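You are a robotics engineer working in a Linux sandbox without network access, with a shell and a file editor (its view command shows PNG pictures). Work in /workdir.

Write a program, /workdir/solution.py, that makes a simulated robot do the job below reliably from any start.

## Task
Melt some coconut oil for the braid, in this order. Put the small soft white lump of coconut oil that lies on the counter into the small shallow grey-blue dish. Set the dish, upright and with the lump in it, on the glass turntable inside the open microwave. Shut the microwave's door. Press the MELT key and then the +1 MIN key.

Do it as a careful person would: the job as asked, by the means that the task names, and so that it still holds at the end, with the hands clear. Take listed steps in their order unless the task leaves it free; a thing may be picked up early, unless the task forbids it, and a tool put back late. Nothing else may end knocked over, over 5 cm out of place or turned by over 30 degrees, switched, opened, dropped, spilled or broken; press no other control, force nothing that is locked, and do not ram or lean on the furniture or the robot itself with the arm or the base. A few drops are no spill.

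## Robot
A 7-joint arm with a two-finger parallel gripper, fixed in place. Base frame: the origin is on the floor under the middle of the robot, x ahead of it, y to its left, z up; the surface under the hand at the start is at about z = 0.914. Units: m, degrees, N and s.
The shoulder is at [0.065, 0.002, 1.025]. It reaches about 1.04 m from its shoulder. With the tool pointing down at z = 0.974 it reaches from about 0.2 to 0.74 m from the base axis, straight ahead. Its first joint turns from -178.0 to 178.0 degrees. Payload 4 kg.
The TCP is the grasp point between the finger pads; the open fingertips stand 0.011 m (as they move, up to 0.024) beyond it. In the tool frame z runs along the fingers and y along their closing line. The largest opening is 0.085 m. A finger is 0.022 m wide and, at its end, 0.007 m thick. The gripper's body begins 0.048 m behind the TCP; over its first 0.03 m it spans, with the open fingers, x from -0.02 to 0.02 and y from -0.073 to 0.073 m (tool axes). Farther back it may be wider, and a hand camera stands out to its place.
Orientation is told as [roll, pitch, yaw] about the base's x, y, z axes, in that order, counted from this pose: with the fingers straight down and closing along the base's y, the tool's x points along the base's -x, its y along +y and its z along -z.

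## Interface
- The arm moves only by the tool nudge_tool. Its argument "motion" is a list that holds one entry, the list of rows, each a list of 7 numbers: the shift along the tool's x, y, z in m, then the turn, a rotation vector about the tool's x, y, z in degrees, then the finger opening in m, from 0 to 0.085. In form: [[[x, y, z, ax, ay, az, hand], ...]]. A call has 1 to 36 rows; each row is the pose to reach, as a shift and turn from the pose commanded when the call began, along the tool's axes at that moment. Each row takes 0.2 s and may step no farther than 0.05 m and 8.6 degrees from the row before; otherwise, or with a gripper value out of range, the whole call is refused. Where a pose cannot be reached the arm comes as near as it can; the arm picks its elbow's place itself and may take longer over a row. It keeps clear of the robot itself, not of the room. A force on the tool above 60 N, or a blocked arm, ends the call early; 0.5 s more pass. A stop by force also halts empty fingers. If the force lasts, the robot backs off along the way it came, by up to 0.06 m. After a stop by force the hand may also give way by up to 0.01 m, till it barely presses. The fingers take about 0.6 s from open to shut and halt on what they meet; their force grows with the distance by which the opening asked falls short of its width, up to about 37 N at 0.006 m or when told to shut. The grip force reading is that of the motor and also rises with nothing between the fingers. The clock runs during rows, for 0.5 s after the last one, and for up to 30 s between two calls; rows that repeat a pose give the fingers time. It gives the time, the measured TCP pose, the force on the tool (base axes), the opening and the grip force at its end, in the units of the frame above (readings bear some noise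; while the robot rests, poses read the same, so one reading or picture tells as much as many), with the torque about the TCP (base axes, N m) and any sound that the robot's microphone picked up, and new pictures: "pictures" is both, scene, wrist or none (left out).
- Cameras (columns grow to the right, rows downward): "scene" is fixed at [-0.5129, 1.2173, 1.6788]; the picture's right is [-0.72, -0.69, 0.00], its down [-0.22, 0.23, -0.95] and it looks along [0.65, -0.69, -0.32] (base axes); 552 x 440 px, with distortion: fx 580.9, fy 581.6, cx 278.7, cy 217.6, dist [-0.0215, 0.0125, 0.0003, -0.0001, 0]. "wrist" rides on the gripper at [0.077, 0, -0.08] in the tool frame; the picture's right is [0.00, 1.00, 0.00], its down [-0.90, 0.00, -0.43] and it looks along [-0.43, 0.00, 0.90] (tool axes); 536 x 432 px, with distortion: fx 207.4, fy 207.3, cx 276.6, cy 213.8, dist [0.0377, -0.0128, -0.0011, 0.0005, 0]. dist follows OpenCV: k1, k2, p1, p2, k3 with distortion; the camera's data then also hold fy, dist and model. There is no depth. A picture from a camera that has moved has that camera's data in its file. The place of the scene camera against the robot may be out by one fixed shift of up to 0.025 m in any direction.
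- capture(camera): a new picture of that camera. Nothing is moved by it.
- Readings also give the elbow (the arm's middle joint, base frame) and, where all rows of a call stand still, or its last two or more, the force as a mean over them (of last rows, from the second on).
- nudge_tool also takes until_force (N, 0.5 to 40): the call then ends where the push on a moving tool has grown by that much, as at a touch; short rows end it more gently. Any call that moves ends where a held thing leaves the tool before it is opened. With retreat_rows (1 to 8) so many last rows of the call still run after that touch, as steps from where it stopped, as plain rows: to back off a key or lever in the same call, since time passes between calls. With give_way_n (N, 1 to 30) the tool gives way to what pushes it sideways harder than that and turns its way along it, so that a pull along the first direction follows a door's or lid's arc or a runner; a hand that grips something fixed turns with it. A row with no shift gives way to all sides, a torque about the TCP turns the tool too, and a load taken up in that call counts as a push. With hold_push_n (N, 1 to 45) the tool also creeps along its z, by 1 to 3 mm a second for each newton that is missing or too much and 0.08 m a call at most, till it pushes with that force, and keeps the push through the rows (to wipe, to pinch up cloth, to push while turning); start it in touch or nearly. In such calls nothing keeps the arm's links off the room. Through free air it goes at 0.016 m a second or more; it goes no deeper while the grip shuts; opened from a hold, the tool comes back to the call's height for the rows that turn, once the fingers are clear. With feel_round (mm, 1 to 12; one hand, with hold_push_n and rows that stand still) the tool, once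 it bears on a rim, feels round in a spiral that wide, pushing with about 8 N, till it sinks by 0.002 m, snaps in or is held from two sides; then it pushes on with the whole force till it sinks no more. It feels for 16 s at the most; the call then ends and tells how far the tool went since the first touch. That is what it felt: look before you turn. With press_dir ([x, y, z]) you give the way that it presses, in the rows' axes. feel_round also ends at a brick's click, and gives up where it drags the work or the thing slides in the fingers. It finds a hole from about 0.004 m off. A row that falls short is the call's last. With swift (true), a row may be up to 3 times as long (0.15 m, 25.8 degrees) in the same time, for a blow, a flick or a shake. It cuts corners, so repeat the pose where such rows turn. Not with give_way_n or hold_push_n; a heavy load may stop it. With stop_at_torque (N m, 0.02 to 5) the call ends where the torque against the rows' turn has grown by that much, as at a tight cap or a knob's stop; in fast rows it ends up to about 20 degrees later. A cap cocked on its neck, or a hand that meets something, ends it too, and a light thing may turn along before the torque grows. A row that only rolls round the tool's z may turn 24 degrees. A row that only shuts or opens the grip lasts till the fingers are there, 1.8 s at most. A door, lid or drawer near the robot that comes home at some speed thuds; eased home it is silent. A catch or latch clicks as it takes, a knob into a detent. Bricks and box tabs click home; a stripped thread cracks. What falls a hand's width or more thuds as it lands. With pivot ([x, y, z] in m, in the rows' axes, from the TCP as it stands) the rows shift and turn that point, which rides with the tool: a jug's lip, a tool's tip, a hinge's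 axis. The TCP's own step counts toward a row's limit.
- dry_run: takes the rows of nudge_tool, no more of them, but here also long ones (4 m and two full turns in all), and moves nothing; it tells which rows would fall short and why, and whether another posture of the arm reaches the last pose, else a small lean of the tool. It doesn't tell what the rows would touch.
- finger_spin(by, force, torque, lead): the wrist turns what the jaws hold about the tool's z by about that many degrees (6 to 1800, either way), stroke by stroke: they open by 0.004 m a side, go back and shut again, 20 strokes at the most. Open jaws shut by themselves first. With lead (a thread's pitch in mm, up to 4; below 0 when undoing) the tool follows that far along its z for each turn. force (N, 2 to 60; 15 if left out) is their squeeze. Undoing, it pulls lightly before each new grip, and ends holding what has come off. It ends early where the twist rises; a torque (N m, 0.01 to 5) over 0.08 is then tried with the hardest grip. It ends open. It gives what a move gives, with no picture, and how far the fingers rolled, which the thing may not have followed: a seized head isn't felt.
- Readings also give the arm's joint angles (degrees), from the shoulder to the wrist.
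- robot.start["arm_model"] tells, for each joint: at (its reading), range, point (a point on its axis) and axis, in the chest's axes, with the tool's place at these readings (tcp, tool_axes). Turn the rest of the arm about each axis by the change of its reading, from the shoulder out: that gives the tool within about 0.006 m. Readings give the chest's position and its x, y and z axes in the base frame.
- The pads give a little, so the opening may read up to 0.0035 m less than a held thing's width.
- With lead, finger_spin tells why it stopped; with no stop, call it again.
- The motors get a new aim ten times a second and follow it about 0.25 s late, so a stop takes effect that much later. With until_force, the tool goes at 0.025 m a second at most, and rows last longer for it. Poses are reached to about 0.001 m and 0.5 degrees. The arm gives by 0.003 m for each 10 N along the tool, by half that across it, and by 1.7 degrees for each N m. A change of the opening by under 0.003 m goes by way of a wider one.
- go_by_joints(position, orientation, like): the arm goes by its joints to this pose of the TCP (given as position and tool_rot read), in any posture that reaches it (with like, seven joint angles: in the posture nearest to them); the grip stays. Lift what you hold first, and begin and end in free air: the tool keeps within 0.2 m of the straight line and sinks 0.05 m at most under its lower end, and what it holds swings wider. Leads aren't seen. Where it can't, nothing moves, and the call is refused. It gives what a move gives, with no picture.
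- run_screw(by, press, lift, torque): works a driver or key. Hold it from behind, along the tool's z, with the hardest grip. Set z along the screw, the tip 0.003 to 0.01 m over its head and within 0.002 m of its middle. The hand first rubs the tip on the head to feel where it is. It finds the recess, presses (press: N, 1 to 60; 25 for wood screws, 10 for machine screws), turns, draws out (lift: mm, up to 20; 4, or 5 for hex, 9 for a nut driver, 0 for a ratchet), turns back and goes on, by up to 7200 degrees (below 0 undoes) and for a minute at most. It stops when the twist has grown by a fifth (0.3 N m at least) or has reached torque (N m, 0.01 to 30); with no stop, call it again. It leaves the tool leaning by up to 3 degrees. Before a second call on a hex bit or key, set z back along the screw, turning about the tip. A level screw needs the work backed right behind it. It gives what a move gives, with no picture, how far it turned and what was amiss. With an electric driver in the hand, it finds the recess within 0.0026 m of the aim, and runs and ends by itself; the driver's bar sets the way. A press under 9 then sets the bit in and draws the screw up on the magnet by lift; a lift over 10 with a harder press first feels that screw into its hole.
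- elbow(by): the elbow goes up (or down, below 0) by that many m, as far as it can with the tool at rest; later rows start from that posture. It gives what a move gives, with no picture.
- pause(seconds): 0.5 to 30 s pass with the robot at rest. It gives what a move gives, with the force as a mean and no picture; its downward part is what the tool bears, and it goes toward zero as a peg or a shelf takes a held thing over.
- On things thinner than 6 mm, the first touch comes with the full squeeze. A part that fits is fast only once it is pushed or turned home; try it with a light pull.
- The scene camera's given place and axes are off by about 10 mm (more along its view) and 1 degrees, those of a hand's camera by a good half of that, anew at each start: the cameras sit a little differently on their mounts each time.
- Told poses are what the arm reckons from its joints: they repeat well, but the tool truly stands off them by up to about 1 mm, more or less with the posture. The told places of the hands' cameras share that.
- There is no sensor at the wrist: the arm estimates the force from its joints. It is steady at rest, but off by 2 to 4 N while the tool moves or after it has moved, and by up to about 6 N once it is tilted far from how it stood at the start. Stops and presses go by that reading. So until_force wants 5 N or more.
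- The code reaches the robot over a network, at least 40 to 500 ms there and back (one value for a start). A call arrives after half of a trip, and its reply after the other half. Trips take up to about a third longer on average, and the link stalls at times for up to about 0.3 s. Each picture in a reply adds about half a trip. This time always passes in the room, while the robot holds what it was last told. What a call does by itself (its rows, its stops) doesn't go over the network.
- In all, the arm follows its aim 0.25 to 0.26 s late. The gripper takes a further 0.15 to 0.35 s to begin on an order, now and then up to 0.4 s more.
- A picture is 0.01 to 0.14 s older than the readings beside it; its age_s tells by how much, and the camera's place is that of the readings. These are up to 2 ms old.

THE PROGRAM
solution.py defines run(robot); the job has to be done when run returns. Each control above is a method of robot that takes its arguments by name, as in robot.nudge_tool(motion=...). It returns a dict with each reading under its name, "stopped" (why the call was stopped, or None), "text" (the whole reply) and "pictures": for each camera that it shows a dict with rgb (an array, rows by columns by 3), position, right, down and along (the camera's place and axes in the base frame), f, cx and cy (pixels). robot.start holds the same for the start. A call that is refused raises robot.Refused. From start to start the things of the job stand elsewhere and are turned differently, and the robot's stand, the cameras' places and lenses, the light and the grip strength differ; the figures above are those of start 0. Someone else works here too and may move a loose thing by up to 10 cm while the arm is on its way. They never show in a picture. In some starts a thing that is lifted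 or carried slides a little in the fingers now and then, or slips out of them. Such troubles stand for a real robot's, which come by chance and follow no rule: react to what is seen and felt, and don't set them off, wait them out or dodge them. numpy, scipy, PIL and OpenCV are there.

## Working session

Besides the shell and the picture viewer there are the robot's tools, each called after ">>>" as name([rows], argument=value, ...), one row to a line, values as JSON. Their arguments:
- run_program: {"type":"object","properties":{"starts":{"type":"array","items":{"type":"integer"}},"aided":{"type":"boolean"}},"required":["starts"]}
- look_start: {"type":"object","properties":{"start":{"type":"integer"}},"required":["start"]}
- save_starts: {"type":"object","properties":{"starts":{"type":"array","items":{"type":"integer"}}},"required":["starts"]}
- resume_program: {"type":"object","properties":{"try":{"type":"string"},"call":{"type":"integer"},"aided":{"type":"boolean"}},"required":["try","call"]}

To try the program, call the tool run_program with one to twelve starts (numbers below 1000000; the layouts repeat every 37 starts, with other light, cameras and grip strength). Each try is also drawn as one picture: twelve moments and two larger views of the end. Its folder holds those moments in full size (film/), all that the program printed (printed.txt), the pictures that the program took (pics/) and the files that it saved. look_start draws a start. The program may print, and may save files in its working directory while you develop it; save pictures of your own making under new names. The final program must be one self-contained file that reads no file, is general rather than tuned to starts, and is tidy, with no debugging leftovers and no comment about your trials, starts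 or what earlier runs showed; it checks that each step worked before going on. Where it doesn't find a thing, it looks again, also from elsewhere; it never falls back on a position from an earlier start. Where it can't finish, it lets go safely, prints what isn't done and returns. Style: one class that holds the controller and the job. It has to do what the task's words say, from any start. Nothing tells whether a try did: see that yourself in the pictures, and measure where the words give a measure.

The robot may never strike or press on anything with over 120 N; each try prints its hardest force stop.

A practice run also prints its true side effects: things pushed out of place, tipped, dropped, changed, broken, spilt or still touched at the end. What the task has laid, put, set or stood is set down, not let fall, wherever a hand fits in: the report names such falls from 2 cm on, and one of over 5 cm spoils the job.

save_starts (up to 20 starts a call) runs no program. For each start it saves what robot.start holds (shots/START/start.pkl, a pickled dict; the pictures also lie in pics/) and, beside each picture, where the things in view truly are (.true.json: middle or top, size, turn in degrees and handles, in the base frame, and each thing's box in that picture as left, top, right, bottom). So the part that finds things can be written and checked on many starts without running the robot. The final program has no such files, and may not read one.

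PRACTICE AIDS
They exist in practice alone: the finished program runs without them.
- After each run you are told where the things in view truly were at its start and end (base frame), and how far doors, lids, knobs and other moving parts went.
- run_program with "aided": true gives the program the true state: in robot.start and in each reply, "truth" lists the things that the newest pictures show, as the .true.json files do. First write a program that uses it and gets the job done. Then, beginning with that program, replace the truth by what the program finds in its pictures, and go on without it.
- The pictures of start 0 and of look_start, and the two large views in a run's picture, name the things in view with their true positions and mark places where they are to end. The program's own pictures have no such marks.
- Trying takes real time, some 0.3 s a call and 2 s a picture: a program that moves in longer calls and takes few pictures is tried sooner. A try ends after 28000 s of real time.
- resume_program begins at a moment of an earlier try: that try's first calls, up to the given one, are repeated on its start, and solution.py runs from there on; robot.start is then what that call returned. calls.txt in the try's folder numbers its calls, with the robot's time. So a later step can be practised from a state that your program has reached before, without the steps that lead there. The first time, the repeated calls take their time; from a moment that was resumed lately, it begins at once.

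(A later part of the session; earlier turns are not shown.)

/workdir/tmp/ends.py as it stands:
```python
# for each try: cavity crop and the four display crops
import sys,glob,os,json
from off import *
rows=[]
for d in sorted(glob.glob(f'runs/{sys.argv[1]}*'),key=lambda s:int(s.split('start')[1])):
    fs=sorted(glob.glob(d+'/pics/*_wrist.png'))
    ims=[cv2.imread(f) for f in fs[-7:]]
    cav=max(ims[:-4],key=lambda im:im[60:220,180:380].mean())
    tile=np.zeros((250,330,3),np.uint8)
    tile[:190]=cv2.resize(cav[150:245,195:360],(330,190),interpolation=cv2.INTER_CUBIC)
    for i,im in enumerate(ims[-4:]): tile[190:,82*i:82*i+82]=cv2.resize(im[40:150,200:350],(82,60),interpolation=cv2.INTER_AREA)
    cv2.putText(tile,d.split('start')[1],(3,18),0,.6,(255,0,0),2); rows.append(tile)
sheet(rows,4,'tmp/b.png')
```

>>> resume_program(try="035_start552", call=76)

```text
start 552: the program ran to its end; ended at 191 s after 21 calls; force stops 0; side effects: none; picture: runs/041_start552/film.png
truly, at the start (base frame, m): coconut oil lump middle [0.5, 0.05, 0.922]; melting dish middle [0.5, -0.062, 0.929], turned 180.0 degrees; microwave door middle [0.795, -0.336, 1.055], turned to 80.0 degrees (shut 0.0, open 100.0); melt key middle [0.403, -0.498, 1.064], slid to -0.0 (shut 0.0, open 0.002); one minute key middle [0.403, -0.498, 1.05], slid to -0.0 (shut 0.0, open 0.002); mug middle [0.73, 0.023, 0.961], turned -30.0 degrees
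truly, at the end (base frame, m): coconut oil lump middle [0.655, -0.616, 0.979]; melting dish middle [0.649, -0.635, 0.975], turned 167.0 degrees; microwave door middle [0.65, -0.511, 1.055], turned to -0.0 degrees (shut 0.0, open 100.0); melt key middle [0.403, -0.498, 1.064], slid to -0.0 (shut 0.0, open 0.002); one minute key middle [0.403, -0.498, 1.05], slid to -0.0 (shut 0.0, open 0.002); thirty second key middle [0.424, -0.498, 1.05], slid to -0.0 (shut 0.0, open 0.002); soften key middle [0.424, -0.498, 1.064], slid to -0.0 (shut 0.0, open 0.002); two key middle [0.424, -0.498, 1.03], slid to -0.0 (shut 0.0, open 0.002); plate key middle [0.424, -0.498, 1.078], slid to -0.0 (shut 0.0, open 0.002); three key middle [0.402, -0.498, 1.03], slid to -0.0 (shut 0.0, open 0.002); veg key middle [0.403, -0.498, 1.078], slid to -0.0 (shut 0.0, open 0.002); ten second key middle [0.445, -0.498, 1.05], slid to -0.0 (shut 0.0, open 0.002); reheat key middle [0.445, -0.498, 1.064], slid to -0.0 (shut 0.0, open 0.002); one key middle [0.445, -0.498, 1.03], slid to -0.0 (shut 0.0, open 0.002); drink key middle [0.445, -0.498, 1.078], slid to -0.0 (shut 0.0, open 0.002); potato key middle [0.424, -0.498, 1.092], slid to -0.0 (shut 0.0, open 0.002)
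truly, parts that move: microwave door turns from 0 (shut) to 100 (open) degrees: 80 at the start, -0 to 80 on the way, -0 at the end; melt key slides from 0 (shut) to 2 (open) mm: -0 at the start, -0 to -0 on the way, -0 at the end; one minute key slides from 0 (shut) to 2 (open) mm: -0 at the start, -0 to -0 on the way, -0 at the end; thirty second key slides from 0 (shut) to 2 (open) mm: -0 at the start, -0 to -0 on the way, -0 at the end; soften key slides from 0 (shut) to 2 (open) mm: -0 at the start, -0 to -0 on the way, -0 at the end; plate key slides from 0 (shut) to 2 (open) mm: -0 at the start, -0 to -0 on the way, -0 at the end; two key slides from 0 (shut) to 2 (open) mm: -0 at the start, -0 to -0 on the way, -0 at the end; veg key slides from 0 (shut) to 2 (open) mm: -0 at the start, -0 to -0 on the way, -0 at the end
['+1 MIN', 'MELT', '+1 MIN']
```

```bash
cd /workdir && cp dev/core.py solution.py && cmp dev/core.py solution.py && python3 - <<'EOF'
import glob,cv2,numpy as np
fs=sorted(glob.glob('runs/041_start552/pics/*_wrist.png')); print(len(fs))
cv2.imwrite('tmp/a.png',np.hstack([cv2.imread(f)[40:150,200:350] for f in fs[-6:]]))
EOF
```

```text
7
```

View /workdir/tmp/a.png

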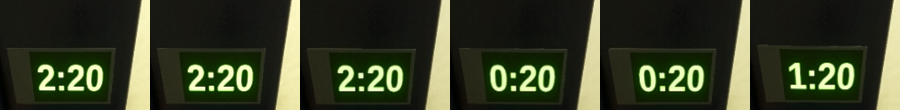

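>>> run_program(starts=[600,603,606,609,612,615,618,621,624,627,630,633])

```text
start 600: the program ran to its end; ended at 174 s after 82 calls; force stops 0; side effects: none; picture: runs/042_start600/film.png
truly, at the start (base frame, m): coconut oil lump middle [0.1, 0.55, 0.922]; melting dish middle [0.297, 0.507, 0.929], turned 90.0 degrees; plate glass top [0.825, 0.698, 0.96], turned -90.0 degrees; microwave door middle [0.486, 0.845, 1.055], turned to 80.0 degrees (shut 0.0, open 100.0); melt key middle [0.648, 0.453, 1.064], slid to -0.0 (shut 0.0, open 0.002); one minute key middle [0.648, 0.453, 1.05], slid to -0.0 (shut 0.0, open 0.002)
truly, at the end (base frame, m): coconut oil lump middle [0.782, 0.693, 0.98]; melting dish middle [0.766, 0.687, 0.975], turned 85.0 degrees; microwave door middle [0.661, 0.7, 1.055], turned to -0.0 degrees (shut 0.0, open 100.0); melt key middle [0.648, 0.453, 1.064], slid to -0.0 (shut 0.0, open 0.002); one minute key middle [0.648, 0.453, 1.05], slid to -0.0 (shut 0.0, open 0.002); potato key middle [0.648, 0.474, 1.092], slid to -0.0 (shut 0.0, open 0.002); pizza key middle [0.648, 0.453, 1.092], slid to -0.0 (shut 0.0, open 0.002); plate key middle [0.648, 0.474, 1.078], slid to -0.0 (shut 0.0, open 0.002); veg key middle [0.648, 0.453, 1.078], slid to -0.0 (shut 0.0, open 0.002); popcorn key middle [0.648, 0.495, 1.092], slid to -0.0 (shut 0.0, open 0.002); soften key middle [0.648, 0.474, 1.064], slid to -0.0 (shut 0.0, open 0.002); drink key middle [0.648, 0.495, 1.078], slid to -0.0 (shut 0.0, open 0.002); reheat key middle [0.648, 0.495, 1.064], slid to -0.0 (shut 0.0, open 0.002); thirty second key middle [0.648, 0.474, 1.05], slid to -0.0 (shut 0.0, open 0.002); ten second key middle [0.648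, 0.495, 1.05], slid to -0.0 (shut 0.0, open 0.002); two key middle [0.648, 0.474, 1.03], slid to -0.0 (shut 0.0, open 0.002)
truly, parts that move: microwave door turns from 0 (shut) to 100 (open) degrees: 80 at the start, -0 to 80 on the way, -0 at the end; melt key slides from 0 (shut) to 2 (open) mm: -0 at the start, -0 to -0 on the way, -0 at the end; one minute key slides from 0 (shut) to 2 (open) mm: -0 at the start, -0 to -0 on the way, -0 at the end; freezer door turns from 0 (shut) to 87 (open) degrees: 0 at the start, 0 to 0 on the way, 0 at the end; potato key slides from 0 (shut) to 2 (open) mm: -0 at the start, -0 to -0 on the way, -0 at the end; pizza key slides from 0 (shut) to 2 (open) mm: -0 at the start, -0 to -0 on the way, -0 at the end; veg key slides from 0 (shut) to 2 (open) mm: -0 at the start, -0 to -0 on the way, -0 at the end; popcorn key slides from 0 (shut) to 2 (open) mm: -0 at the start, -0 to -0 on the way, -0 at the end

start 603: the program ran to its end; ended at 206 s after 94 calls; force stops 0; side effects: none; picture: runs/042_start603/film.png
truly, at the start (base frame, m): coconut oil lump middle [0.247, 0.389, 0.922]; melting dish middle [0.371, 0.173, 0.929], turned 134.0 degrees; plate glass top [0.865, -0.019, 0.96], turned -135.0 degrees; microwave door middle [0.729, 0.325, 1.055], turned to 80.0 degrees (shut 0.0, open 100.0); melt key middle [0.566, -0.067, 1.064], slid to -0.0 (shut 0.0, open 0.002); one minute key middle [0.566, -0.067, 1.05], slid to -0.0 (shut 0.0, open 0.002); pizza key middle [0.566, -0.067, 1.092], slid to -0.0 (shut 0.0, open 0.002); veg key middle [0.566, -0.067, 1.078], slid to -0.0 (shut 0.0, open 0.002); potato key middle [0.581, -0.052, 1.092], slid to -0.0 (shut 0.0, open 0.002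); plate key middle [0.581, -0.052, 1.078], slid to -0.0 (shut 0.0, open 0.002); soften key middle [0.581, -0.052, 1.064], slid to -0.0 (shut 0.0, open 0.002); three key middle [0.566, -0.067, 1.03], slid to -0.0 (shut 0.0, open 0.002); thirty second key middle [0.581, -0.052, 1.05], slid to -0.0 (shut 0.0, open 0.002); popcorn key middle [0.596, -0.037, 1.092], slid to -0.0 (shut 0.0, open 0.002); drink key middle [0.596, -0.037, 1.078], slid to -0.0 (shut 0.0, open 0.002); six key middle [0.566, -0.067, 1.016], slid to -0.0 (shut 0.0, open 0.002)
truly, at the end (base frame, m): coconut oil lump middle [0.85, -0.001, 0.976]; melting dish middle [0.838, 0.009, 0.975], turned 109.0 degrees; microwave door middle [0.75, 0.098, 1.055], turned to -0.0 degrees (shut 0.0, open 100.0); melt key middle [0.566, -0.067, 1.064], slid to -0.0 (shut 0.0, open 0.002); one minute key middle [0.566, -0.067, 1.05], slid to -0.0 (shut 0.0, open 0.002); potato key middle [0.581, -0.052, 1.092], slid to -0.0 (shut 0.0, open 0.002); pizza key middle [0.566, -0.067, 1.092], slid to -0.0 (shut 0.0, open 0.002); plate key middle [0.581, -0.052, 1.078], slid to -0.0 (shut 0.0, open 0.002); veg key middle [0.566, -0.067, 1.078], slid to -0.0 (shut 0.0, open 0.002); popcorn key middle [0.596, -0.037, 1.092], slid to -0.0 (shut 0.0, open 0.002); soften key middle [0.581, -0.052, 1.064], slid to -0.0 (shut 0.0, open 0.002); drink key middle [0.596, -0.037, 1.078], slid to -0.0 (shut 0.0, open 0.002); reheat key middle [0.596, -0.037, 1.064], slid to -0.0 (shut 0.0, open 0.002); thirty second key middle [0.581, -0.052, 1.05], slid to -0.0 (shut 0.0, open 0.002); ten second key middle [0.596, -0.037, 1.05], slid to -0.0 (shut 0.0, open 0.002); two key middle [0.581, -0.052, 1.03], slid to -0.0 (shut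 0.0, open 0.002)
truly, parts that move: microwave door turns from 0 (shut) to 100 (open) degrees: 80 at the start, -0 to 80 on the way, -0 at the end; melt key slides from 0 (shut) to 2 (open) mm: -0 at the start, -0 to -0 on the way, -0 at the end; one minute key slides from 0 (shut) to 2 (open) mm: -0 at the start, -0 to -0 on the way, -0 at the end; pizza key slides from 0 (shut) to 2 (open) mm: -0 at the start, -0 to -0 on the way, -0 at the end; veg key slides from 0 (shut) to 2 (open) mm: -0 at the start, -0 to -0 on the way, -0 at the end; potato key slides from 0 (shut) to 2 (open) mm: -0 at the start, -0 to -0 on the way, -0 at the end; plate key slides from 0 (shut) to 2 (open) mm: -0 at the start, -0 to -0 on the way, -0 at the end; soften key slides from 0 (shut) to 2 (open) mm: -0 at the start, -0 to -0 on the way, -0 at the end

start 606: the program ran to its end; ended at 181 s after 79 calls; force stops 0; side effects: none; picture: runs/042_start606/film.png
truly, at the start (base frame, m): coconut oil lump middle [0.45, -0.1, 0.922]; melting dish middle [0.436, -0.372, 0.929], turned 179.0 degrees; microwave door middle [0.745, -0.486, 1.055], turned to 80.0 degrees (shut 0.0, open 100.0); coconut oil lid middle [0.67, 0.19, 0.991], turned -90.0 degrees; coconut oil jar middle [0.67, 0.19, 0.954], turned -90.0 degrees; oil dish middle [0.68, 0.05, 0.937], turned 180.0 degrees; mug middle [0.68, -0.125, 0.961], turned -30.0 degrees; teaspoon middle [0.7, 0.255, 0.921], turned -176.0 degrees; elastic hair tie middle [0.639, 0.334, 0.916]; oil brush middle [0.77, -0.045, 0.918], turned -177.0 degrees; oil bottle cap middle [0.85, 0.16, 1.049], turned -100.0 degrees; top kitchen chest drawer middle [0.494, -0.096, 0.784], slid to 0.0 (shut 0.0,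 open 0.455); coconut oil bottle middle [0.85, 0.16, 0.984], turned -100.0 degrees; hair lock middle [0.71, 0.417, 1.218]; hair lock middle [0.71, 0.428, 1.214]; hair lock middle [0.71, 0.439, 1.213]
truly, at the end (base frame, m): coconut oil lump middle [0.606, -0.787, 0.976]; melting dish middle [0.6, -0.785, 0.975], turned -168.0 degrees; microwave door middle [0.6, -0.661, 1.055], turned to -0.0 degrees (shut 0.0, open 100.0); melt key middle [0.353, -0.648, 1.064], slid to -0.0 (shut 0.0, open 0.002); one minute key middle [0.353, -0.648, 1.05], slid to -0.0 (shut 0.0, open 0.002); potato key middle [0.374, -0.648, 1.092], slid to -0.0 (shut 0.0, open 0.002); pizza key middle [0.353, -0.648, 1.092], slid to -0.0 (shut 0.0, open 0.002); plate key middle [0.374, -0.648, 1.078], slid to -0.0 (shut 0.0, open 0.002); veg key middle [0.353, -0.648, 1.078], slid to -0.0 (shut 0.0, open 0.002); popcorn key middle [0.395, -0.648, 1.092], slid to -0.0 (shut 0.0, open 0.002); soften key middle [0.374, -0.648, 1.064], slid to -0.0 (shut 0.0, open 0.002); drink key middle [0.395, -0.648, 1.078], slid to -0.0 (shut 0.0, open 0.002); reheat key middle [0.395, -0.648, 1.064], slid to -0.0 (shut 0.0, open 0.002); thirty second key middle [0.374, -0.648, 1.05], slid to -0.0 (shut 0.0, open 0.002); ten second key middle [0.395, -0.648, 1.05], slid to -0.0 (shut 0.0, open 0.002); two key middle [0.374, -0.648, 1.03], slid to -0.0 (shut 0.0, open 0.002)
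truly, parts that move: microwave door turns from 0 (shut) to 100 (open) degrees: 80 at the start, -0 to 80 on the way, -0 at the end; top kitchen chest drawer slides from 0 (shut) to 455 (open) mm: 0 at the start, 0 to 0 on the way, 0 at the end; melt key slides from 0 (shut) to 2 (open) mm: -0 at the start, -0 to -0 on the way, -0 at the end; one minute key slides from 0 (shut) to 2 (open) mm: -0 at the start, -0 to -0 on the way, -0 at the end; pizza key slides from 0 (shut) to 2 (open) mm: -0 at the start, -0 to -0 on the way, -0 at the end; potato key slides from 0 (shut) to 2 (open) mm: -0 at the start, -0 to -0 on the way, -0 at the end; popcorn key slides from 0 (shut) to 2 (open) mm: -0 at the start, -0 to -0 on the way, -0 at the end; veg key slides from 0 (shut) to 2 (open) mm: -0 at the start, -0 to -0 on the way, -0 at the end

start 609: the program ran to its end; ended at 170 s after 73 calls; force stops 0; side effects: none; picture: runs/042_start609/film.png
truly, at the start (base frame, m): coconut oil lump middle [0.389, 0.247, 0.922]; melting dish middle [0.481, 0.058, 0.929], turned 47.0 degrees; plate glass top [1.007, -0.16, 0.96], turned -135.0 degrees; microwave door middle [0.87, 0.184, 1.055], turned to 80.0 degrees (shut 0.0, open 100.0); melt key middle [0.707, -0.209, 1.064], slid to -0.0 (shut 0.0, open 0.002); one minute key middle [0.707, -0.209, 1.05], slid to -0.0 (shut 0.0, open 0.002); pizza key middle [0.707, -0.209, 1.092], slid to -0.0 (shut 0.0, open 0.002); veg key middle [0.707, -0.209, 1.078], slid to -0.0 (shut 0.0, open 0.002); mug middle [0.55, 0.317, 0.961], turned 15.0 degrees; potato key middle [0.722, -0.194, 1.092], slid to -0.0 (shut 0.0, open 0.002); plate key middle [0.722, -0.194, 1.078], slid to -0.0 (shut 0.0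, open 0.002); soften key middle [0.722, -0.194, 1.064], slid to -0.0 (shut 0.0, open 0.002); three key middle [0.707, -0.209, 1.03], slid to -0.0 (shut 0.0, open 0.002); thirty second key middle [0.722, -0.194, 1.05], slid to -0.0 (shut 0.0, open 0.002); popcorn key middle [0.737, -0.179, 1.092], slid to -0.0 (shut 0.0, open 0.002); six key middle [0.707, -0.209, 1.016], slid to -0.0 (shut 0.0, open 0.002)
truly, at the end (base frame, m): coconut oil lump middle [0.995, -0.135, 0.976]; melting dish middle [0.979, -0.133, 0.975], turned 69.0 degrees; microwave door middle [0.892, -0.043, 1.055], turned to -0.0 degrees (shut 0.0, open 100.0); melt key middle [0.707, -0.209, 1.064], slid to -0.0 (shut 0.0, open 0.002); one minute key middle [0.707, -0.209, 1.05], slid to -0.0 (shut 0.0, open 0.002); potato key middle [0.722, -0.194, 1.092], slid to -0.0 (shut 0.0, open 0.002); pizza key middle [0.707, -0.209, 1.092], slid to -0.0 (shut 0.0, open 0.002); plate key middle [0.722, -0.194, 1.078], slid to -0.0 (shut 0.0, open 0.002); veg key middle [0.707, -0.209, 1.078], slid to -0.0 (shut 0.0, open 0.002); popcorn key middle [0.737, -0.179, 1.092], slid to -0.0 (shut 0.0, open 0.002); soften key middle [0.722, -0.194, 1.064], slid to -0.0 (shut 0.0, open 0.002); drink key middle [0.737, -0.179, 1.078], slid to -0.0 (shut 0.0, open 0.002); reheat key middle [0.737, -0.179, 1.064], slid to -0.0 (shut 0.0, open 0.002); thirty second key middle [0.722, -0.194, 1.05], slid to -0.0 (shut 0.0, open 0.002); ten second key middle [0.737, -0.179, 1.05], slid to -0.0 (shut 0.0, open 0.002); two key middle [0.722, -0.194, 1.03], slid to -0.0 (shut 0.0, open 0.002)
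truly, parts that move: microwave door turns from 0 (shut) to 100 (open) degrees: 80 at the start, -0 to 80 on the way, -0 at the end; melt key slides from 0 (shut) to 2 (open) mm: -0 at the start, -0 to -0 on the way, -0 at the end; one minute key slides from 0 (shut) to 2 (open) mm: -0 at the start, -0 to -0 on the way, -0 at the end; pizza key slides from 0 (shut) to 2 (open) mm: -0 at the start, -0 to -0 on the way, -0 at the end; veg key slides from 0 (shut) to 2 (open) mm: -0 at the start, -0 to -0 on the way, -0 at the end; potato key slides from 0 (shut) to 2 (open) mm: -0 at the start, -0 to -0 on the way, -0 at the end; plate key slides from 0 (shut) to 2 (open) mm: -0 at the start, -0 to -0 on the way, -0 at the end; soften key slides from 0 (shut) to 2 (open) mm: -0 at the start, -0 to -0 on the way, -0 at the end

start 612: the program ran to its end; ended at 178 s after 75 calls; force stops 0; side effects: none; picture: runs/042_start612/film.png
truly, at the start (base frame, m): coconut oil lump middle [0.389, 0.247, 0.922]; melting dish middle [0.482, 0.071, 0.929], turned 136.0 degrees; plate glass top [1.007, -0.16, 0.96], turned -135.0 degrees; microwave door middle [0.87, 0.184, 1.055], turned to 80.0 degrees (shut 0.0, open 100.0); mug middle [0.553, 0.319, 0.961], turned 15.0 degrees; two key middle [0.722, -0.194, 1.03], slid to -0.0 (shut 0.0, open 0.002); ten second key middle [0.737, -0.179, 1.05], slid to -0.0 (shut 0.0, open 0.002); five key middle [0.722, -0.194, 1.016], slid to -0.0 (shut 0.0, open 0.002); one key middle [0.737, -0.179, 1.03], slid to -0.0 (shut 0.0, open 0.002); eight key middle [0.722, -0.194, 1.0], slid to -0.0 (shut 0.0, open 0.002); four key middle [0.737, -0.179, 1.016], slid to -0.0 (shut 0.0, open 0.002); seven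 key middle [0.737, -0.179, 1.0], slid to -0.0 (shut 0.0, open 0.002); stop key middle [0.737, -0.179, 0.985], slid to -0.0 (shut 0.0, open 0.002); door release button middle [0.721, -0.193, 0.956], slid to -0.0 (shut 0.0, open 0.005); top kitchen chest drawer middle [0.417, 0.281, 0.784], slid to 0.0 (shut 0.0, open 0.455)
truly, at the end (base frame, m): coconut oil lump middle [0.98, -0.13, 0.976]; melting dish middle [0.978, -0.135, 0.975], turned 154.0 degrees; microwave door middle [0.892, -0.043, 1.055], turned to -0.0 degrees (shut 0.0, open 100.0); melt key middle [0.707, -0.209, 1.064], slid to -0.0 (shut 0.0, open 0.002); one minute key middle [0.707, -0.209, 1.05], slid to -0.0 (shut 0.0, open 0.002); potato key middle [0.722, -0.194, 1.092], slid to -0.0 (shut 0.0, open 0.002); pizza key middle [0.707, -0.209, 1.092], slid to -0.0 (shut 0.0, open 0.002); plate key middle [0.722, -0.194, 1.078], slid to -0.0 (shut 0.0, open 0.002); veg key middle [0.707, -0.209, 1.078], slid to -0.0 (shut 0.0, open 0.002); soften key middle [0.722, -0.194, 1.064], slid to -0.0 (shut 0.0, open 0.002); popcorn key middle [0.737, -0.179, 1.092], slid to -0.0 (shut 0.0, open 0.002); drink key middle [0.737, -0.179, 1.078], slid to -0.0 (shut 0.0, open 0.002); reheat key middle [0.737, -0.179, 1.064], slid to -0.0 (shut 0.0, open 0.002); thirty second key middle [0.722, -0.194, 1.05], slid to -0.0 (shut 0.0, open 0.002); ten second key middle [0.737, -0.179, 1.05], slid to -0.0 (shut 0.0, open 0.002); two key middle [0.722, -0.194, 1.03], slid to -0.0 (shut 0.0, open 0.002)
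truly, parts that move: microwave door turns from 0 (shut) to 100 (open) degrees: 80 at the start, -0 to 80 on the way, -0 at the end; two key slides from 0 (shut) to 2 (open) mm: -0 at the start, -0 to -0 on the way, -0 at the end; ten second key slides from 0 (shut) to 2 (open) mm: -0 at the start, -0 to -0 on the way, -0 at the end; five key slides from 0 (shut) to 2 (open) mm: -0 at the start, -0 to -0 on the way, -0 at the end; one key slides from 0 (shut) to 2 (open) mm: -0 at the start, -0 to -0 on the way, -0 at the end; eight key slides from 0 (shut) to 2 (open) mm: -0 at the start, -0 to -0 on the way, -0 at the end; four key slides from 0 (shut) to 2 (open) mm: -0 at the start, -0 to -0 on the way, -0 at the end; seven key slides from 0 (shut) to 2 (open) mm: -0 at the start, -0 to -0 on the way, -0 at the end

start 615: the program ran to its end; ended at 218 s after 100 calls; force stops 0; side effects: none; picture: runs/042_start615/film.png
truly, at the start (base frame, m): coconut oil lump middle [0.5, 0.05, 0.922]; melting dish middle [0.328, -0.178, 0.929], turned 0.0 degrees; plate glass top [0.648, -0.675, 0.96], turned -180.0 degrees; microwave door middle [0.795, -0.336, 1.055], turned to 80.0 degrees (shut 0.0, open 100.0); mug middle [0.664, -0.015, 0.961], turned -30.0 degrees; oil dish middle [0.664, 0.16, 0.937], turned 180.0 degrees; oil brush middle [0.754, 0.065, 0.918], turned -177.0 degrees
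truly, at the end (base frame, m): coconut oil lump middle [0.644, -0.635, 0.976]; melting dish middle [0.649, -0.634, 0.975], turned 28.0 degrees; microwave door middle [0.65, -0.511, 1.055], turned to -0.0 degrees (shut 0.0, open 100.0); melt key middle [0.403, -0.498, 1.064], slid to -0.0 (shut 0.0, open 0.002); one minute key middle [0.403, -0.498, 1.05], slid to -0.0 (shut 0.0, open 0.002); potato key middle [0.424, -0.498, 1.092], slid to -0.0 (shut 0.0, open 0.002); pizza key middle [0.403, -0.498, 1.092], slid to -0.0 (shut 0.0, open 0.002); plate key middle [0.424, -0.498, 1.078], slid to -0.0 (shut 0.0, open 0.002); veg key middle [0.403, -0.498, 1.078], slid to -0.0 (shut 0.0, open 0.002); soften key middle [0.424, -0.498, 1.064], slid to -0.0 (shut 0.0, open 0.002); popcorn key middle [0.445, -0.498, 1.092], slid to -0.0 (shut 0.0, open 0.002); drink key middle [0.445, -0.498, 1.078], slid to -0.0 (shut 0.0, open 0.002); reheat key middle [0.445, -0.498, 1.064], slid to -0.0 (shut 0.0, open 0.002); thirty second key middle [0.424, -0.498, 1.05], slid to -0.0 (shut 0.0, open 0.002); ten second key middle [0.445, -0.498, 1.05], slid to -0.0 (shut 0.0, open 0.002); two key middle [0.424, -0.498, 1.03], slid to -0.0 (shut 0.0, open 0.002)
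truly, parts that move: microwave door turns from 0 (shut) to 100 (open) degrees: 80 at the start, -0 to 80 on the way, -0 at the end; seven key slides from 0 (shut) to 2 (open) mm: -0 at the start, -0 to -0 on the way, -0 at the end; zero key slides from 0 (shut) to 2 (open) mm: -0 at the start, -0 to -0 on the way, -0 at the end; stop key slides from 0 (shut) to 2 (open) mm: -0 at the start, -0 to -0 on the way, -0 at the end; door release button slides from 0 (shut) to 5 (open) mm: -0 at the start, -0 to -0 on the way, -0 at the end; melt key slides from 0 (shut) to 2 (open) mm: -0 at the start, -0 to -0 on the way, -0 at the end; one minute key slides from 0 (shut) to 2 (open) mm: -0 at the start, -0 to -0 on the way, -0 at the end; pizza key slides from 0 (shut) to 2 (open) mm: -0 at the start, -0 to -0 on the way, -0 at the end

start 618: the program ran to its end; ended at 186 s after 79 calls; force stops 0; side effects: none; picture: runs/042_start618/film.png
truly, at the start (base frame, m): coconut oil lump middle [0.389, 0.247, 0.922]; melting dish middle [0.438, 0.085, 0.929], turned -135.0 degrees; plate glass top [1.007, -0.16, 0.96], turned -135.0 degrees; microwave door middle [0.87, 0.184, 1.055], turned to 80.0 degrees (shut 0.0, open 100.0); melt key middle [0.707, -0.209, 1.064], slid to -0.0 (shut 0.0, open 0.002); mug middle [0.541, 0.308, 0.961], turned 15.0 degrees; pizza key middle [0.707, -0.209, 1.092], slid to -0.0 (shut 0.0, open 0.002); veg key middle [0.707, -0.209, 1.078], slid to -0.0 (shut 0.0, open 0.002); potato key middle [0.722, -0.194, 1.092], slid to -0.0 (shut 0.0, open 0.002); plate key middle [0.722, -0.194, 1.078], slid to -0.0 (shut 0.0, open 0.002); soften key middle [0.722, -0.194, 1.064], slid to -0.0 (shut 0.0, open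 0.002); thirty second key middle [0.722, -0.194, 1.05], slid to -0.0 (shut 0.0, open 0.002); ten second key middle [0.737, -0.179, 1.05], slid to -0.0 (shut 0.0, open 0.002); start key middle [0.707, -0.209, 0.985], slid to -0.0 (shut 0.0, open 0.002); zero key middle [0.722, -0.194, 0.985], slid to -0.0 (shut 0.0, open 0.002); seven key middle [0.737, -0.179, 1.0], slid to -0.0 (shut 0.0, open 0.002)
truly, at the end (base frame, m): coconut oil lump middle [0.986, -0.127, 0.976]; melting dish middle [0.979, -0.132, 0.975], turned -110.0 degrees; plate glass top [1.007, -0.16, 0.96], turned -135.0 degrees; microwave door middle [0.892, -0.043, 1.055], turned to -0.0 degrees (shut 0.0, open 100.0); melt key middle [0.707, -0.209, 1.064], slid to -0.0 (shut 0.0, open 0.002); one minute key middle [0.707, -0.209, 1.05], slid to -0.0 (shut 0.0, open 0.002); potato key middle [0.722, -0.194, 1.092], slid to -0.0 (shut 0.0, open 0.002); pizza key middle [0.707, -0.209, 1.092], slid to -0.0 (shut 0.0, open 0.002); plate key middle [0.722, -0.194, 1.078], slid to -0.0 (shut 0.0, open 0.002); veg key middle [0.707, -0.209, 1.078], slid to -0.0 (shut 0.0, open 0.002); soften key middle [0.722, -0.194, 1.064], slid to -0.0 (shut 0.0, open 0.002); popcorn key middle [0.737, -0.179, 1.092], slid to -0.0 (shut 0.0, open 0.002); drink key middle [0.737, -0.179, 1.078], slid to -0.0 (shut 0.0, open 0.002); reheat key middle [0.737, -0.179, 1.064], slid to -0.0 (shut 0.0, open 0.002); thirty second key middle [0.722, -0.194, 1.05], slid to -0.0 (shut 0.0, open 0.002); ten second key middle [0.737, -0.179, 1.05], slid to -0.0 (shut 0.0, open 0.002)
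truly, parts that move: microwave door turns from 0 (shut) to 100 (open) degrees: 80 at the start, -0 to 80 on the way, -0 at the end; melt key slides from 0 (shut) to 2 (open) mm: -0 at the start, -0 to -0 on the way, -0 at the end; pizza key slides from 0 (shut) to 2 (open) mm: -0 at the start, -0 to -0 on the way, -0 at the end; veg key slides from 0 (shut) to 2 (open) mm: -0 at the start, -0 to -0 on the way, -0 at the end; potato key slides from 0 (shut) to 2 (open) mm: -0 at the start, -0 to -0 on the way, -0 at the end; plate key slides from 0 (shut) to 2 (open) mm: -0 at the start, -0 to -0 on the way, -0 at the end; soften key slides from 0 (shut) to 2 (open) mm: -0 at the start, -0 to -0 on the way, -0 at the end; thirty second key slides from 0 (shut) to 2 (open) mm: -0 at the start, -0 to -0 on the way, -0 at the end

start 621: the program ran to its end; ended at 210 s after 96 calls; force stops 0; side effects: none; picture: runs/042_start621/film.png
truly, at the start (base frame, m): coconut oil lump middle [0.5, -0.05, 0.922]; melting dish middle [0.54, -0.236, 0.929], turned 2.0 degrees; plate glass top [0.648, -0.775, 0.96], turned -180.0 degrees; microwave door middle [0.795, -0.436, 1.055], turned to 80.0 degrees (shut 0.0, open 100.0); melt key middle [0.403, -0.598, 1.064], slid to -0.0 (shut 0.0, open 0.002); one minute key middle [0.403, -0.598, 1.05], slid to -0.0 (shut 0.0, open 0.002); mug middle [0.73, -0.073, 0.961], turned -30.0 degrees; oil dish middle [0.73, 0.102, 0.937], turned 180.0 degrees
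truly, at the end (base frame, m): coconut oil lump middle [0.657, -0.729, 0.976]; melting dish middle [0.648, -0.738, 0.975], turned 1.0 degrees; microwave door middle [0.65, -0.611, 1.055], turned to -0.0 degrees (shut 0.0, open 100.0); melt key middle [0.403, -0.598, 1.064], slid to -0.0 (shut 0.0, open 0.002); one minute key middle [0.403, -0.598, 1.05], slid to -0.0 (shut 0.0, open 0.002); potato key middle [0.424, -0.598, 1.092], slid to -0.0 (shut 0.0, open 0.002); pizza key middle [0.403, -0.598, 1.092], slid to -0.0 (shut 0.0, open 0.002); plate key middle [0.424, -0.598, 1.078], slid to -0.0 (shut 0.0, open 0.002); veg key middle [0.403, -0.598, 1.078], slid to -0.0 (shut 0.0, open 0.002); popcorn key middle [0.445, -0.598, 1.092], slid to -0.0 (shut 0.0, open 0.002); soften key middle [0.424, -0.598, 1.064], slid to -0.0 (shut 0.0, open 0.002); drink key middle [0.445, -0.598, 1.078], slid to -0.0 (shut 0.0, open 0.002); reheat key middle [0.445, -0.598, 1.064], slid to -0.0 (shut 0.0, open 0.002); thirty second key middle [0.424, -0.598, 1.05], slid to -0.0 (shut 0.0, open 0.002); ten second key middle [0.445, -0.598, 1.05], slid to -0.0 (shut 0.0, open 0.002); two key middle [0.424, -0.598, 1.03], slid to -0.0 (shut 0.0, open 0.002)
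truly, parts that move: microwave door turns from 0 (shut) to 100 (open) degrees: 80 at the start, -0 to 80 on the way, -0 at the end; melt key slides from 0 (shut) to 2 (open) mm: -0 at the start, -0 to -0 on the way, -0 at the end; one minute key slides from 0 (shut) to 2 (open) mm: -0 at the start, -0 to -0 on the way, -0 at the end; pizza key slides from 0 (shut) to 2 (open) mm: -0 at the start, -0 to -0 on the way, -0 at the end; potato key slides from 0 (shut) to 2 (open) mm: -0 at the start, -0 to -0 on the way, -0 at the end; veg key slides from 0 (shut) to 2 (open) mm: -0 at the start, -0 to -0 on the way, -0 at the end; popcorn key slides from 0 (shut) to 2 (open) mm: -0 at the start, -0 to -0 on the way, -0 at the end; plate key slides from 0 (shut) to 2 (open) mm: -0 at the start, -0 to -0 on the way, -0 at the end

start 624: the program ran to its end; ended at 176 s after 76 calls; force stops 0; side effects: none; picture: runs/042_start624/film.png
truly, at the start (base frame, m): coconut oil lump middle [0.318, 0.318, 0.922]; melting dish middle [0.392, 0.244, 0.929], turned -135.0 degrees; plate glass top [0.936, -0.089, 0.96], turned -135.0 degrees; microwave door middle [0.8, 0.254, 1.055], turned to 80.0 degrees (shut 0.0, open 100.0); melt key middle [0.637, -0.138, 1.064], slid to -0.0 (shut 0.0, open 0.002); one minute key middle [0.637, -0.138, 1.05], slid to -0.0 (shut 0.0, open 0.002); popcorn key middle [0.667, -0.108, 1.092], slid to -0.0 (shut 0.0, open 0.002); pizza key middle [0.637, -0.138, 1.092], slid to -0.0 (shut 0.0, open 0.002); veg key middle [0.637, -0.138, 1.078], slid to -0.0 (shut 0.0, open 0.002); three key middle [0.636, -0.138, 1.03], slid to -0.0 (shut 0.0, open 0.002); five key middle [0.651, -0.123, 1.016], slid to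 -0.0 (shut 0.0, open 0.002); six key middle [0.636, -0.138, 1.016], slid to -0.0 (shut 0.0, open 0.002); eight key middle [0.651, -0.123, 1.0], slid to -0.0 (shut 0.0, open 0.002); nine key middle [0.636, -0.138, 1.0], slid to -0.0 (shut 0.0, open 0.002); stop key middle [0.666, -0.108, 0.985], slid to -0.0 (shut 0.0, open 0.002); zero key middle [0.651, -0.123, 0.985], slid to -0.0 (shut 0.0, open 0.002)
truly, at the end (base frame, m): coconut oil lump middle [0.899, -0.046, 0.978]; melting dish middle [0.909, -0.059, 0.975], turned -139.0 degrees; microwave door middle [0.821, 0.027, 1.055], turned to -0.0 degrees (shut 0.0, open 100.0); melt key middle [0.637, -0.138, 1.064], slid to -0.0 (shut 0.0, open 0.002); one minute key middle [0.637, -0.138, 1.05], slid to -0.0 (shut 0.0, open 0.002); potato key middle [0.652, -0.123, 1.092], slid to -0.0 (shut 0.0, open 0.002); pizza key middle [0.637, -0.138, 1.092], slid to -0.0 (shut 0.0, open 0.002); plate key middle [0.652, -0.123, 1.078], slid to -0.0 (shut 0.0, open 0.002); veg key middle [0.637, -0.138, 1.078], slid to -0.0 (shut 0.0, open 0.002); popcorn key middle [0.667, -0.108, 1.092], slid to -0.0 (shut 0.0, open 0.002); soften key middle [0.652, -0.123, 1.064], slid to -0.0 (shut 0.0, open 0.002); drink key middle [0.667, -0.108, 1.078], slid to -0.0 (shut 0.0, open 0.002); reheat key middle [0.667, -0.108, 1.064], slid to -0.0 (shut 0.0, open 0.002); thirty second key middle [0.652, -0.123, 1.05], slid to -0.0 (shut 0.0, open 0.002); ten second key middle [0.666, -0.108, 1.05], slid to -0.0 (shut 0.0, open 0.002); two key middle [0.651, -0.123, 1.03], slid to -0.0 (shut 0.0, open 0.002)
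truly, parts that move: microwave door turns from 0 (shut) to 100 (open) degrees: 80 at the start, -0 to 80 on the way, -0 at the end; melt key slides from 0 (shut) to 2 (open) mm: -0 at the start, -0 to -0 on the way, -0 at the end; one minute key slides from 0 (shut) to 2 (open) mm: -0 at the start, -0 to -0 on the way, -0 at the end; popcorn key slides from 0 (shut) to 2 (open) mm: -0 at the start, -0 to -0 on the way, -0 at the end; pizza key slides from 0 (shut) to 2 (open) mm: -0 at the start, -0 to -0 on the way, -0 at the end; veg key slides from 0 (shut) to 2 (open) mm: -0 at the start, -0 to -0 on the way, -0 at the end; three key slides from 0 (shut) to 2 (open) mm: -0 at the start, -0 to -0 on the way, -0 at the end; five key slides from 0 (shut) to 2 (open) mm: -0 at the start, -0 to -0 on the way, -0 at the end

start 627: the program ran to its end; ended at 163 s after 79 calls; force stops 0; side effects: none; picture: runs/042_start627/film.png
truly, at the start (base frame, m): coconut oil lump middle [0.46, 0.177, 0.922]; melting dish middle [0.581, 0.094, 0.929], turned 44.0 degrees; plate glass top [1.077, -0.231, 0.96], turned -135.0 degrees; microwave door middle [0.941, 0.113, 1.055], turned to 80.0 degrees (shut 0.0, open 100.0); melt key middle [0.778, -0.279, 1.064], slid to -0.0 (shut 0.0, open 0.002); one minute key middle [0.778, -0.279, 1.05], slid to -0.0 (shut 0.0, open 0.002)
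truly, at the end (base frame, m): melting dish middle [1.035, -0.203, 0.975], turned 40.0 degrees; microwave door middle [0.962, -0.114, 1.055], turned to -0.0 degrees (shut 0.0, open 100.0); melt key middle [0.778, -0.279, 1.064], slid to -0.0 (shut 0.0, open 0.002); one minute key middle [0.778, -0.279, 1.05], slid to -0.0 (shut 0.0, open 0.002); potato key middle [0.793, -0.264, 1.092], slid to -0.0 (shut 0.0, open 0.002); plate key middle [0.793, -0.264, 1.078], slid to -0.0 (shut 0.0, open 0.002); pizza key middle [0.778, -0.279, 1.092], slid to -0.0 (shut 0.0, open 0.002); veg key middle [0.778, -0.279, 1.078], slid to -0.0 (shut 0.0, open 0.002); popcorn key middle [0.808, -0.249, 1.092], slid to -0.0 (shut 0.0, open 0.002); soften key middle [0.793, -0.264, 1.064], slid to -0.0 (shut 0.0, open 0.002); drink key middle [0.808, -0.249, 1.078], slid to -0.0 (shut 0.0, open 0.002); reheat key middle [0.808, -0.249, 1.064], slid to -0.0 (shut 0.0, open 0.002); thirty second key middle [0.793, -0.264, 1.05], slid to -0.0 (shut 0.0, open 0.002); ten second key middle [0.808, -0.25, 1.05], slid to -0.0 (shut 0.0, open 0.002); two key middle [0.793, -0.265, 1.03], slid to -0.0 (shut 0.0, open 0.002); three key middle [0.778, -0.28, 1.03], slid to -0.0 (shut 0.0, open 0.002)
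truly, parts that move: microwave door turns from 0 (shut) to 100 (open) degrees: 80 at the start, -0 to 80 on the way, -0 at the end; melt key slides from 0 (shut) to 2 (open) mm: -0 at the start, -0 to -0 on the way, -0 at the end; one minute key slides from 0 (shut) to 2 (open) mm: -0 at the start, -0 to -0 on the way, -0 at the end; popcorn key slides from 0 (shut) to 2 (open) mm: -0 at the start, -0 to -0 on the way, -0 at the end; potato key slides from 0 (shut) to 2 (open) mm: -0 at the start, -0 to -0 on the way, -0 at the end; pizza key slides from 0 (shut) to 2 (open) mm: -0 at the start, -0 to -0 on the way, -0 at the end; drink key slides from 0 (shut) to 2 (open) mm: -0 at the start, -0 to -0 on the way, -0 at the end; plate key slides from 0 (shut) to 2 (open) mm: -0 at the start, -0 to -0 on the way, -0 at the end

start 630: the program ran to its end; ended at 196 s after 78 calls; force stops 0; side effects: none; picture: runs/042_start630/film.png
truly, at the start (base frame, m): coconut oil lump middle [0.389, 0.247, 0.922]; melting dish middle [0.46, 0.132, 0.929], turned 135.0 degrees; plate glass top [1.007, -0.16, 0.96], turned -135.0 degrees; microwave door middle [0.87, 0.184, 1.055], turned to 80.0 degrees (shut 0.0, open 100.0); melt key middle [0.707, -0.209, 1.064], slid to -0.0 (shut 0.0, open 0.002); one minute key middle [0.707, -0.209, 1.05], slid to -0.0 (shut 0.0, open 0.002); pizza key middle [0.707, -0.209, 1.092], slid to -0.0 (shut 0.0, open 0.002); veg key middle [0.707, -0.209, 1.078], slid to -0.0 (shut 0.0, open 0.002); potato key middle [0.722, -0.194, 1.092], slid to -0.0 (shut 0.0, open 0.002); plate key middle [0.722, -0.194, 1.078], slid to -0.0 (shut 0.0, open 0.002); soften key middle [0.722, -0.194, 1.064], slid to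 -0.0 (shut 0.0, open 0.002); popcorn key middle [0.737, -0.179, 1.092], slid to -0.0 (shut 0.0, open 0.002); drink key middle [0.737, -0.179, 1.078], slid to -0.0 (shut 0.0, open 0.002); reheat key middle [0.737, -0.179, 1.064], slid to -0.0 (shut 0.0, open 0.002); ten second key middle [0.737, -0.179, 1.05], slid to -0.0 (shut 0.0, open 0.002); start key middle [0.707, -0.209, 0.985], slid to -0.0 (shut 0.0, open 0.002)
truly, at the end (base frame, m): melting dish middle [0.979, -0.135, 0.975], turned 139.0 degrees; microwave door middle [0.892, -0.043, 1.055], turned to -0.0 degrees (shut 0.0, open 100.0); melt key middle [0.707, -0.209, 1.064], slid to -0.0 (shut 0.0, open 0.002); one minute key middle [0.707, -0.209, 1.05], slid to -0.0 (shut 0.0, open 0.002); potato key middle [0.722, -0.194, 1.092], slid to -0.0 (shut 0.0, open 0.002); pizza key middle [0.707, -0.209, 1.092], slid to -0.0 (shut 0.0, open 0.002); plate key middle [0.722, -0.194, 1.078], slid to -0.0 (shut 0.0, open 0.002); veg key middle [0.707, -0.209, 1.078], slid to -0.0 (shut 0.0, open 0.002); soften key middle [0.722, -0.194, 1.064], slid to -0.0 (shut 0.0, open 0.002); popcorn key middle [0.737, -0.179, 1.092], slid to -0.0 (shut 0.0, open 0.002); drink key middle [0.737, -0.179, 1.078], slid to -0.0 (shut 0.0, open 0.002); reheat key middle [0.737, -0.179, 1.064], slid to -0.0 (shut 0.0, open 0.002); thirty second key middle [0.722, -0.194, 1.05], slid to -0.0 (shut 0.0, open 0.002); ten second key middle [0.737, -0.179, 1.05], slid to -0.0 (shut 0.0, open 0.002); two key middle [0.722, -0.194, 1.03], slid to -0.0 (shut 0.0, open 0.002); three key middle [0.707, -0.209, 1.03], slid to -0.0 (shut 0.0, open 0.002)
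truly, parts that move: microwave door turns from 0 (shut) to 100 (open) degrees: 80 at the start, -0 to 80 on the way, -0 at the end; melt key slides from 0 (shut) to 2 (open) mm: -0 at the start, -0 to -0 on the way, -0 at the end; one minute key slides from 0 (shut) to 2 (open) mm: -0 at the start, -0 to -0 on the way, -0 at the end; pizza key slides from 0 (shut) to 2 (open) mm: -0 at the start, -0 to -0 on the way, -0 at the end; veg key slides from 0 (shut) to 2 (open) mm: -0 at the start, -0 to -0 on the way, -0 at the end; potato key slides from 0 (shut) to 2 (open) mm: -0 at the start, -0 to -0 on the way, -0 at the end; plate key slides from 0 (shut) to 2 (open) mm: -0 at the start, -0 to -0 on the way, -0 at the end; soften key slides from 0 (shut) to 2 (open) mm: -0 at the start, -0 to -0 on the way, -0 at the end

start 633: the program ran to its end; ended at 180 s after 78 calls; force stops 0; side effects: none; picture: runs/042_start633/film.png
truly, at the start (base frame, m): coconut oil lump middle [0.5, 0.05, 0.922]; melting dish middle [0.434, -0.1, 0.929], turned -180.0 degrees; plate glass top [0.648, -0.675, 0.96], turned -180.0 degrees; microwave door middle [0.795, -0.336, 1.055], turned to 80.0 degrees (shut 0.0, open 100.0); melt key middle [0.403, -0.498, 1.064], slid to -0.0 (shut 0.0, open 0.002); one minute key middle [0.403, -0.498, 1.05], slid to -0.0 (shut 0.0, open 0.002); mug middle [0.664, -0.015, 0.961], turned -30.0 degrees; oil dish middle [0.664, 0.16, 0.937], turned 180.0 degrees; oil brush middle [0.754, 0.065, 0.918], turned -177.0 degrees; coconut oil lid middle [0.654, 0.3, 0.991], turned -90.0 degrees
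truly, at the end (base frame, m): coconut oil lump middle [0.652, -0.638, 0.976]; melting dish middle [0.648, -0.637, 0.975], turned 180.0 degrees; microwave door middle [0.65, -0.511, 1.055], turned to -0.0 degrees (shut 0.0, open 100.0); melt key middle [0.403, -0.498, 1.064], slid to -0.0 (shut 0.0, open 0.002); one minute key middle [0.403, -0.498, 1.05], slid to -0.0 (shut 0.0, open 0.002); potato key middle [0.424, -0.498, 1.092], slid to -0.0 (shut 0.0, open 0.002); pizza key middle [0.403, -0.498, 1.092], slid to -0.0 (shut 0.0, open 0.002); plate key middle [0.424, -0.498, 1.078], slid to -0.0 (shut 0.0, open 0.002); veg key middle [0.403, -0.498, 1.078], slid to -0.0 (shut 0.0, open 0.002); soften key middle [0.424, -0.498, 1.064], slid to -0.0 (shut 0.0, open 0.002); popcorn key middle [0.445, -0.498, 1.092], slid to -0.0 (shut 0.0, open 0.002); drink key middle [0.445, -0.498, 1.078], slid to -0.0 (shut 0.0, open 0.002); reheat key middle [0.445, -0.498, 1.064], slid to -0.0 (shut 0.0, open 0.002); thirty second key middle [0.424, -0.498, 1.05], slid to -0.0 (shut 0.0, open 0.002); ten second key middle [0.445, -0.498, 1.05], slid to -0.0 (shut 0.0, open 0.002); two key middle [0.424, -0.498, 1.03], slid to -0.0 (shut 0.0, open 0.002)
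truly, parts that move: microwave door turns from 0 (shut) to 100 (open) degrees: 80 at the start, -0 to 80 on the way, -0 at the end; melt key slides from 0 (shut) to 2 (open) mm: -0 at the start, -0 to -0 on the way, -0 at the end; one minute key slides from 0 (shut) to 2 (open) mm: -0 at the start, -0 to -0 on the way, -0 at the end; pizza key slides from 0 (shut) to 2 (open) mm: -0 at the start, -0 to -0 on the way, -0 at the end; potato key slides from 0 (shut) to 2 (open) mm: -0 at the start, -0 to -0 on the way, -0 at the end; veg key slides from 0 (shut) to 2 (open) mm: -0 at the start, -0 to -0 on the way, -0 at the end; popcorn key slides from 0 (shut) to 2 (open) mm: -0 at the start, -0 to -0 on the way, -0 at the end; plate key slides from 0 (shut) to 2 (open) mm: -0 at the start, -0 to -0 on the way, -0 at the end
```

```bash
cd /workdir && wc -c runs/042_*/printed.txt | tail -13; python3 tmp/ends.py 042; cat tmp/pics.py
```

```text
0 runs/042_start600/printed.txt
0 runs/042_start603/printed.txt
0 runs/042_start606/printed.txt
0 runs/042_start609/printed.txt
0 runs/042_start612/printed.txt
0 runs/042_start615/printed.txt
0 runs/042_start618/printed.txt
0 runs/042_start621/printed.txt
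0 runs/042_start624/printed.txt
0 runs/042_start627/printed.txt
0 runs/042_start630/printed.txt
0 runs/042_start633/printed.txt
0 total
import sys,glob,os
from off import *
d=sys.argv[1]; a,b=int(sys.argv[2]),int(sys.argv[3])
fs=[f for f in sorted(glob.glob(f'runs/{d}/pics/*_wrist.png')) if a<=int(os.path.basename(f)[:3])<=b]
T={int(l.split()[0]):l.split()[1] for l in open(f'runs/{d}/calls.txt')}
sheet([tag(cv2.imread(f)[...,::-1],f'{os.path.basename(f)[:3]} {T.get(int(os.path.basename(f)[:3]))}s') for f in fs],5,s=.5)
```

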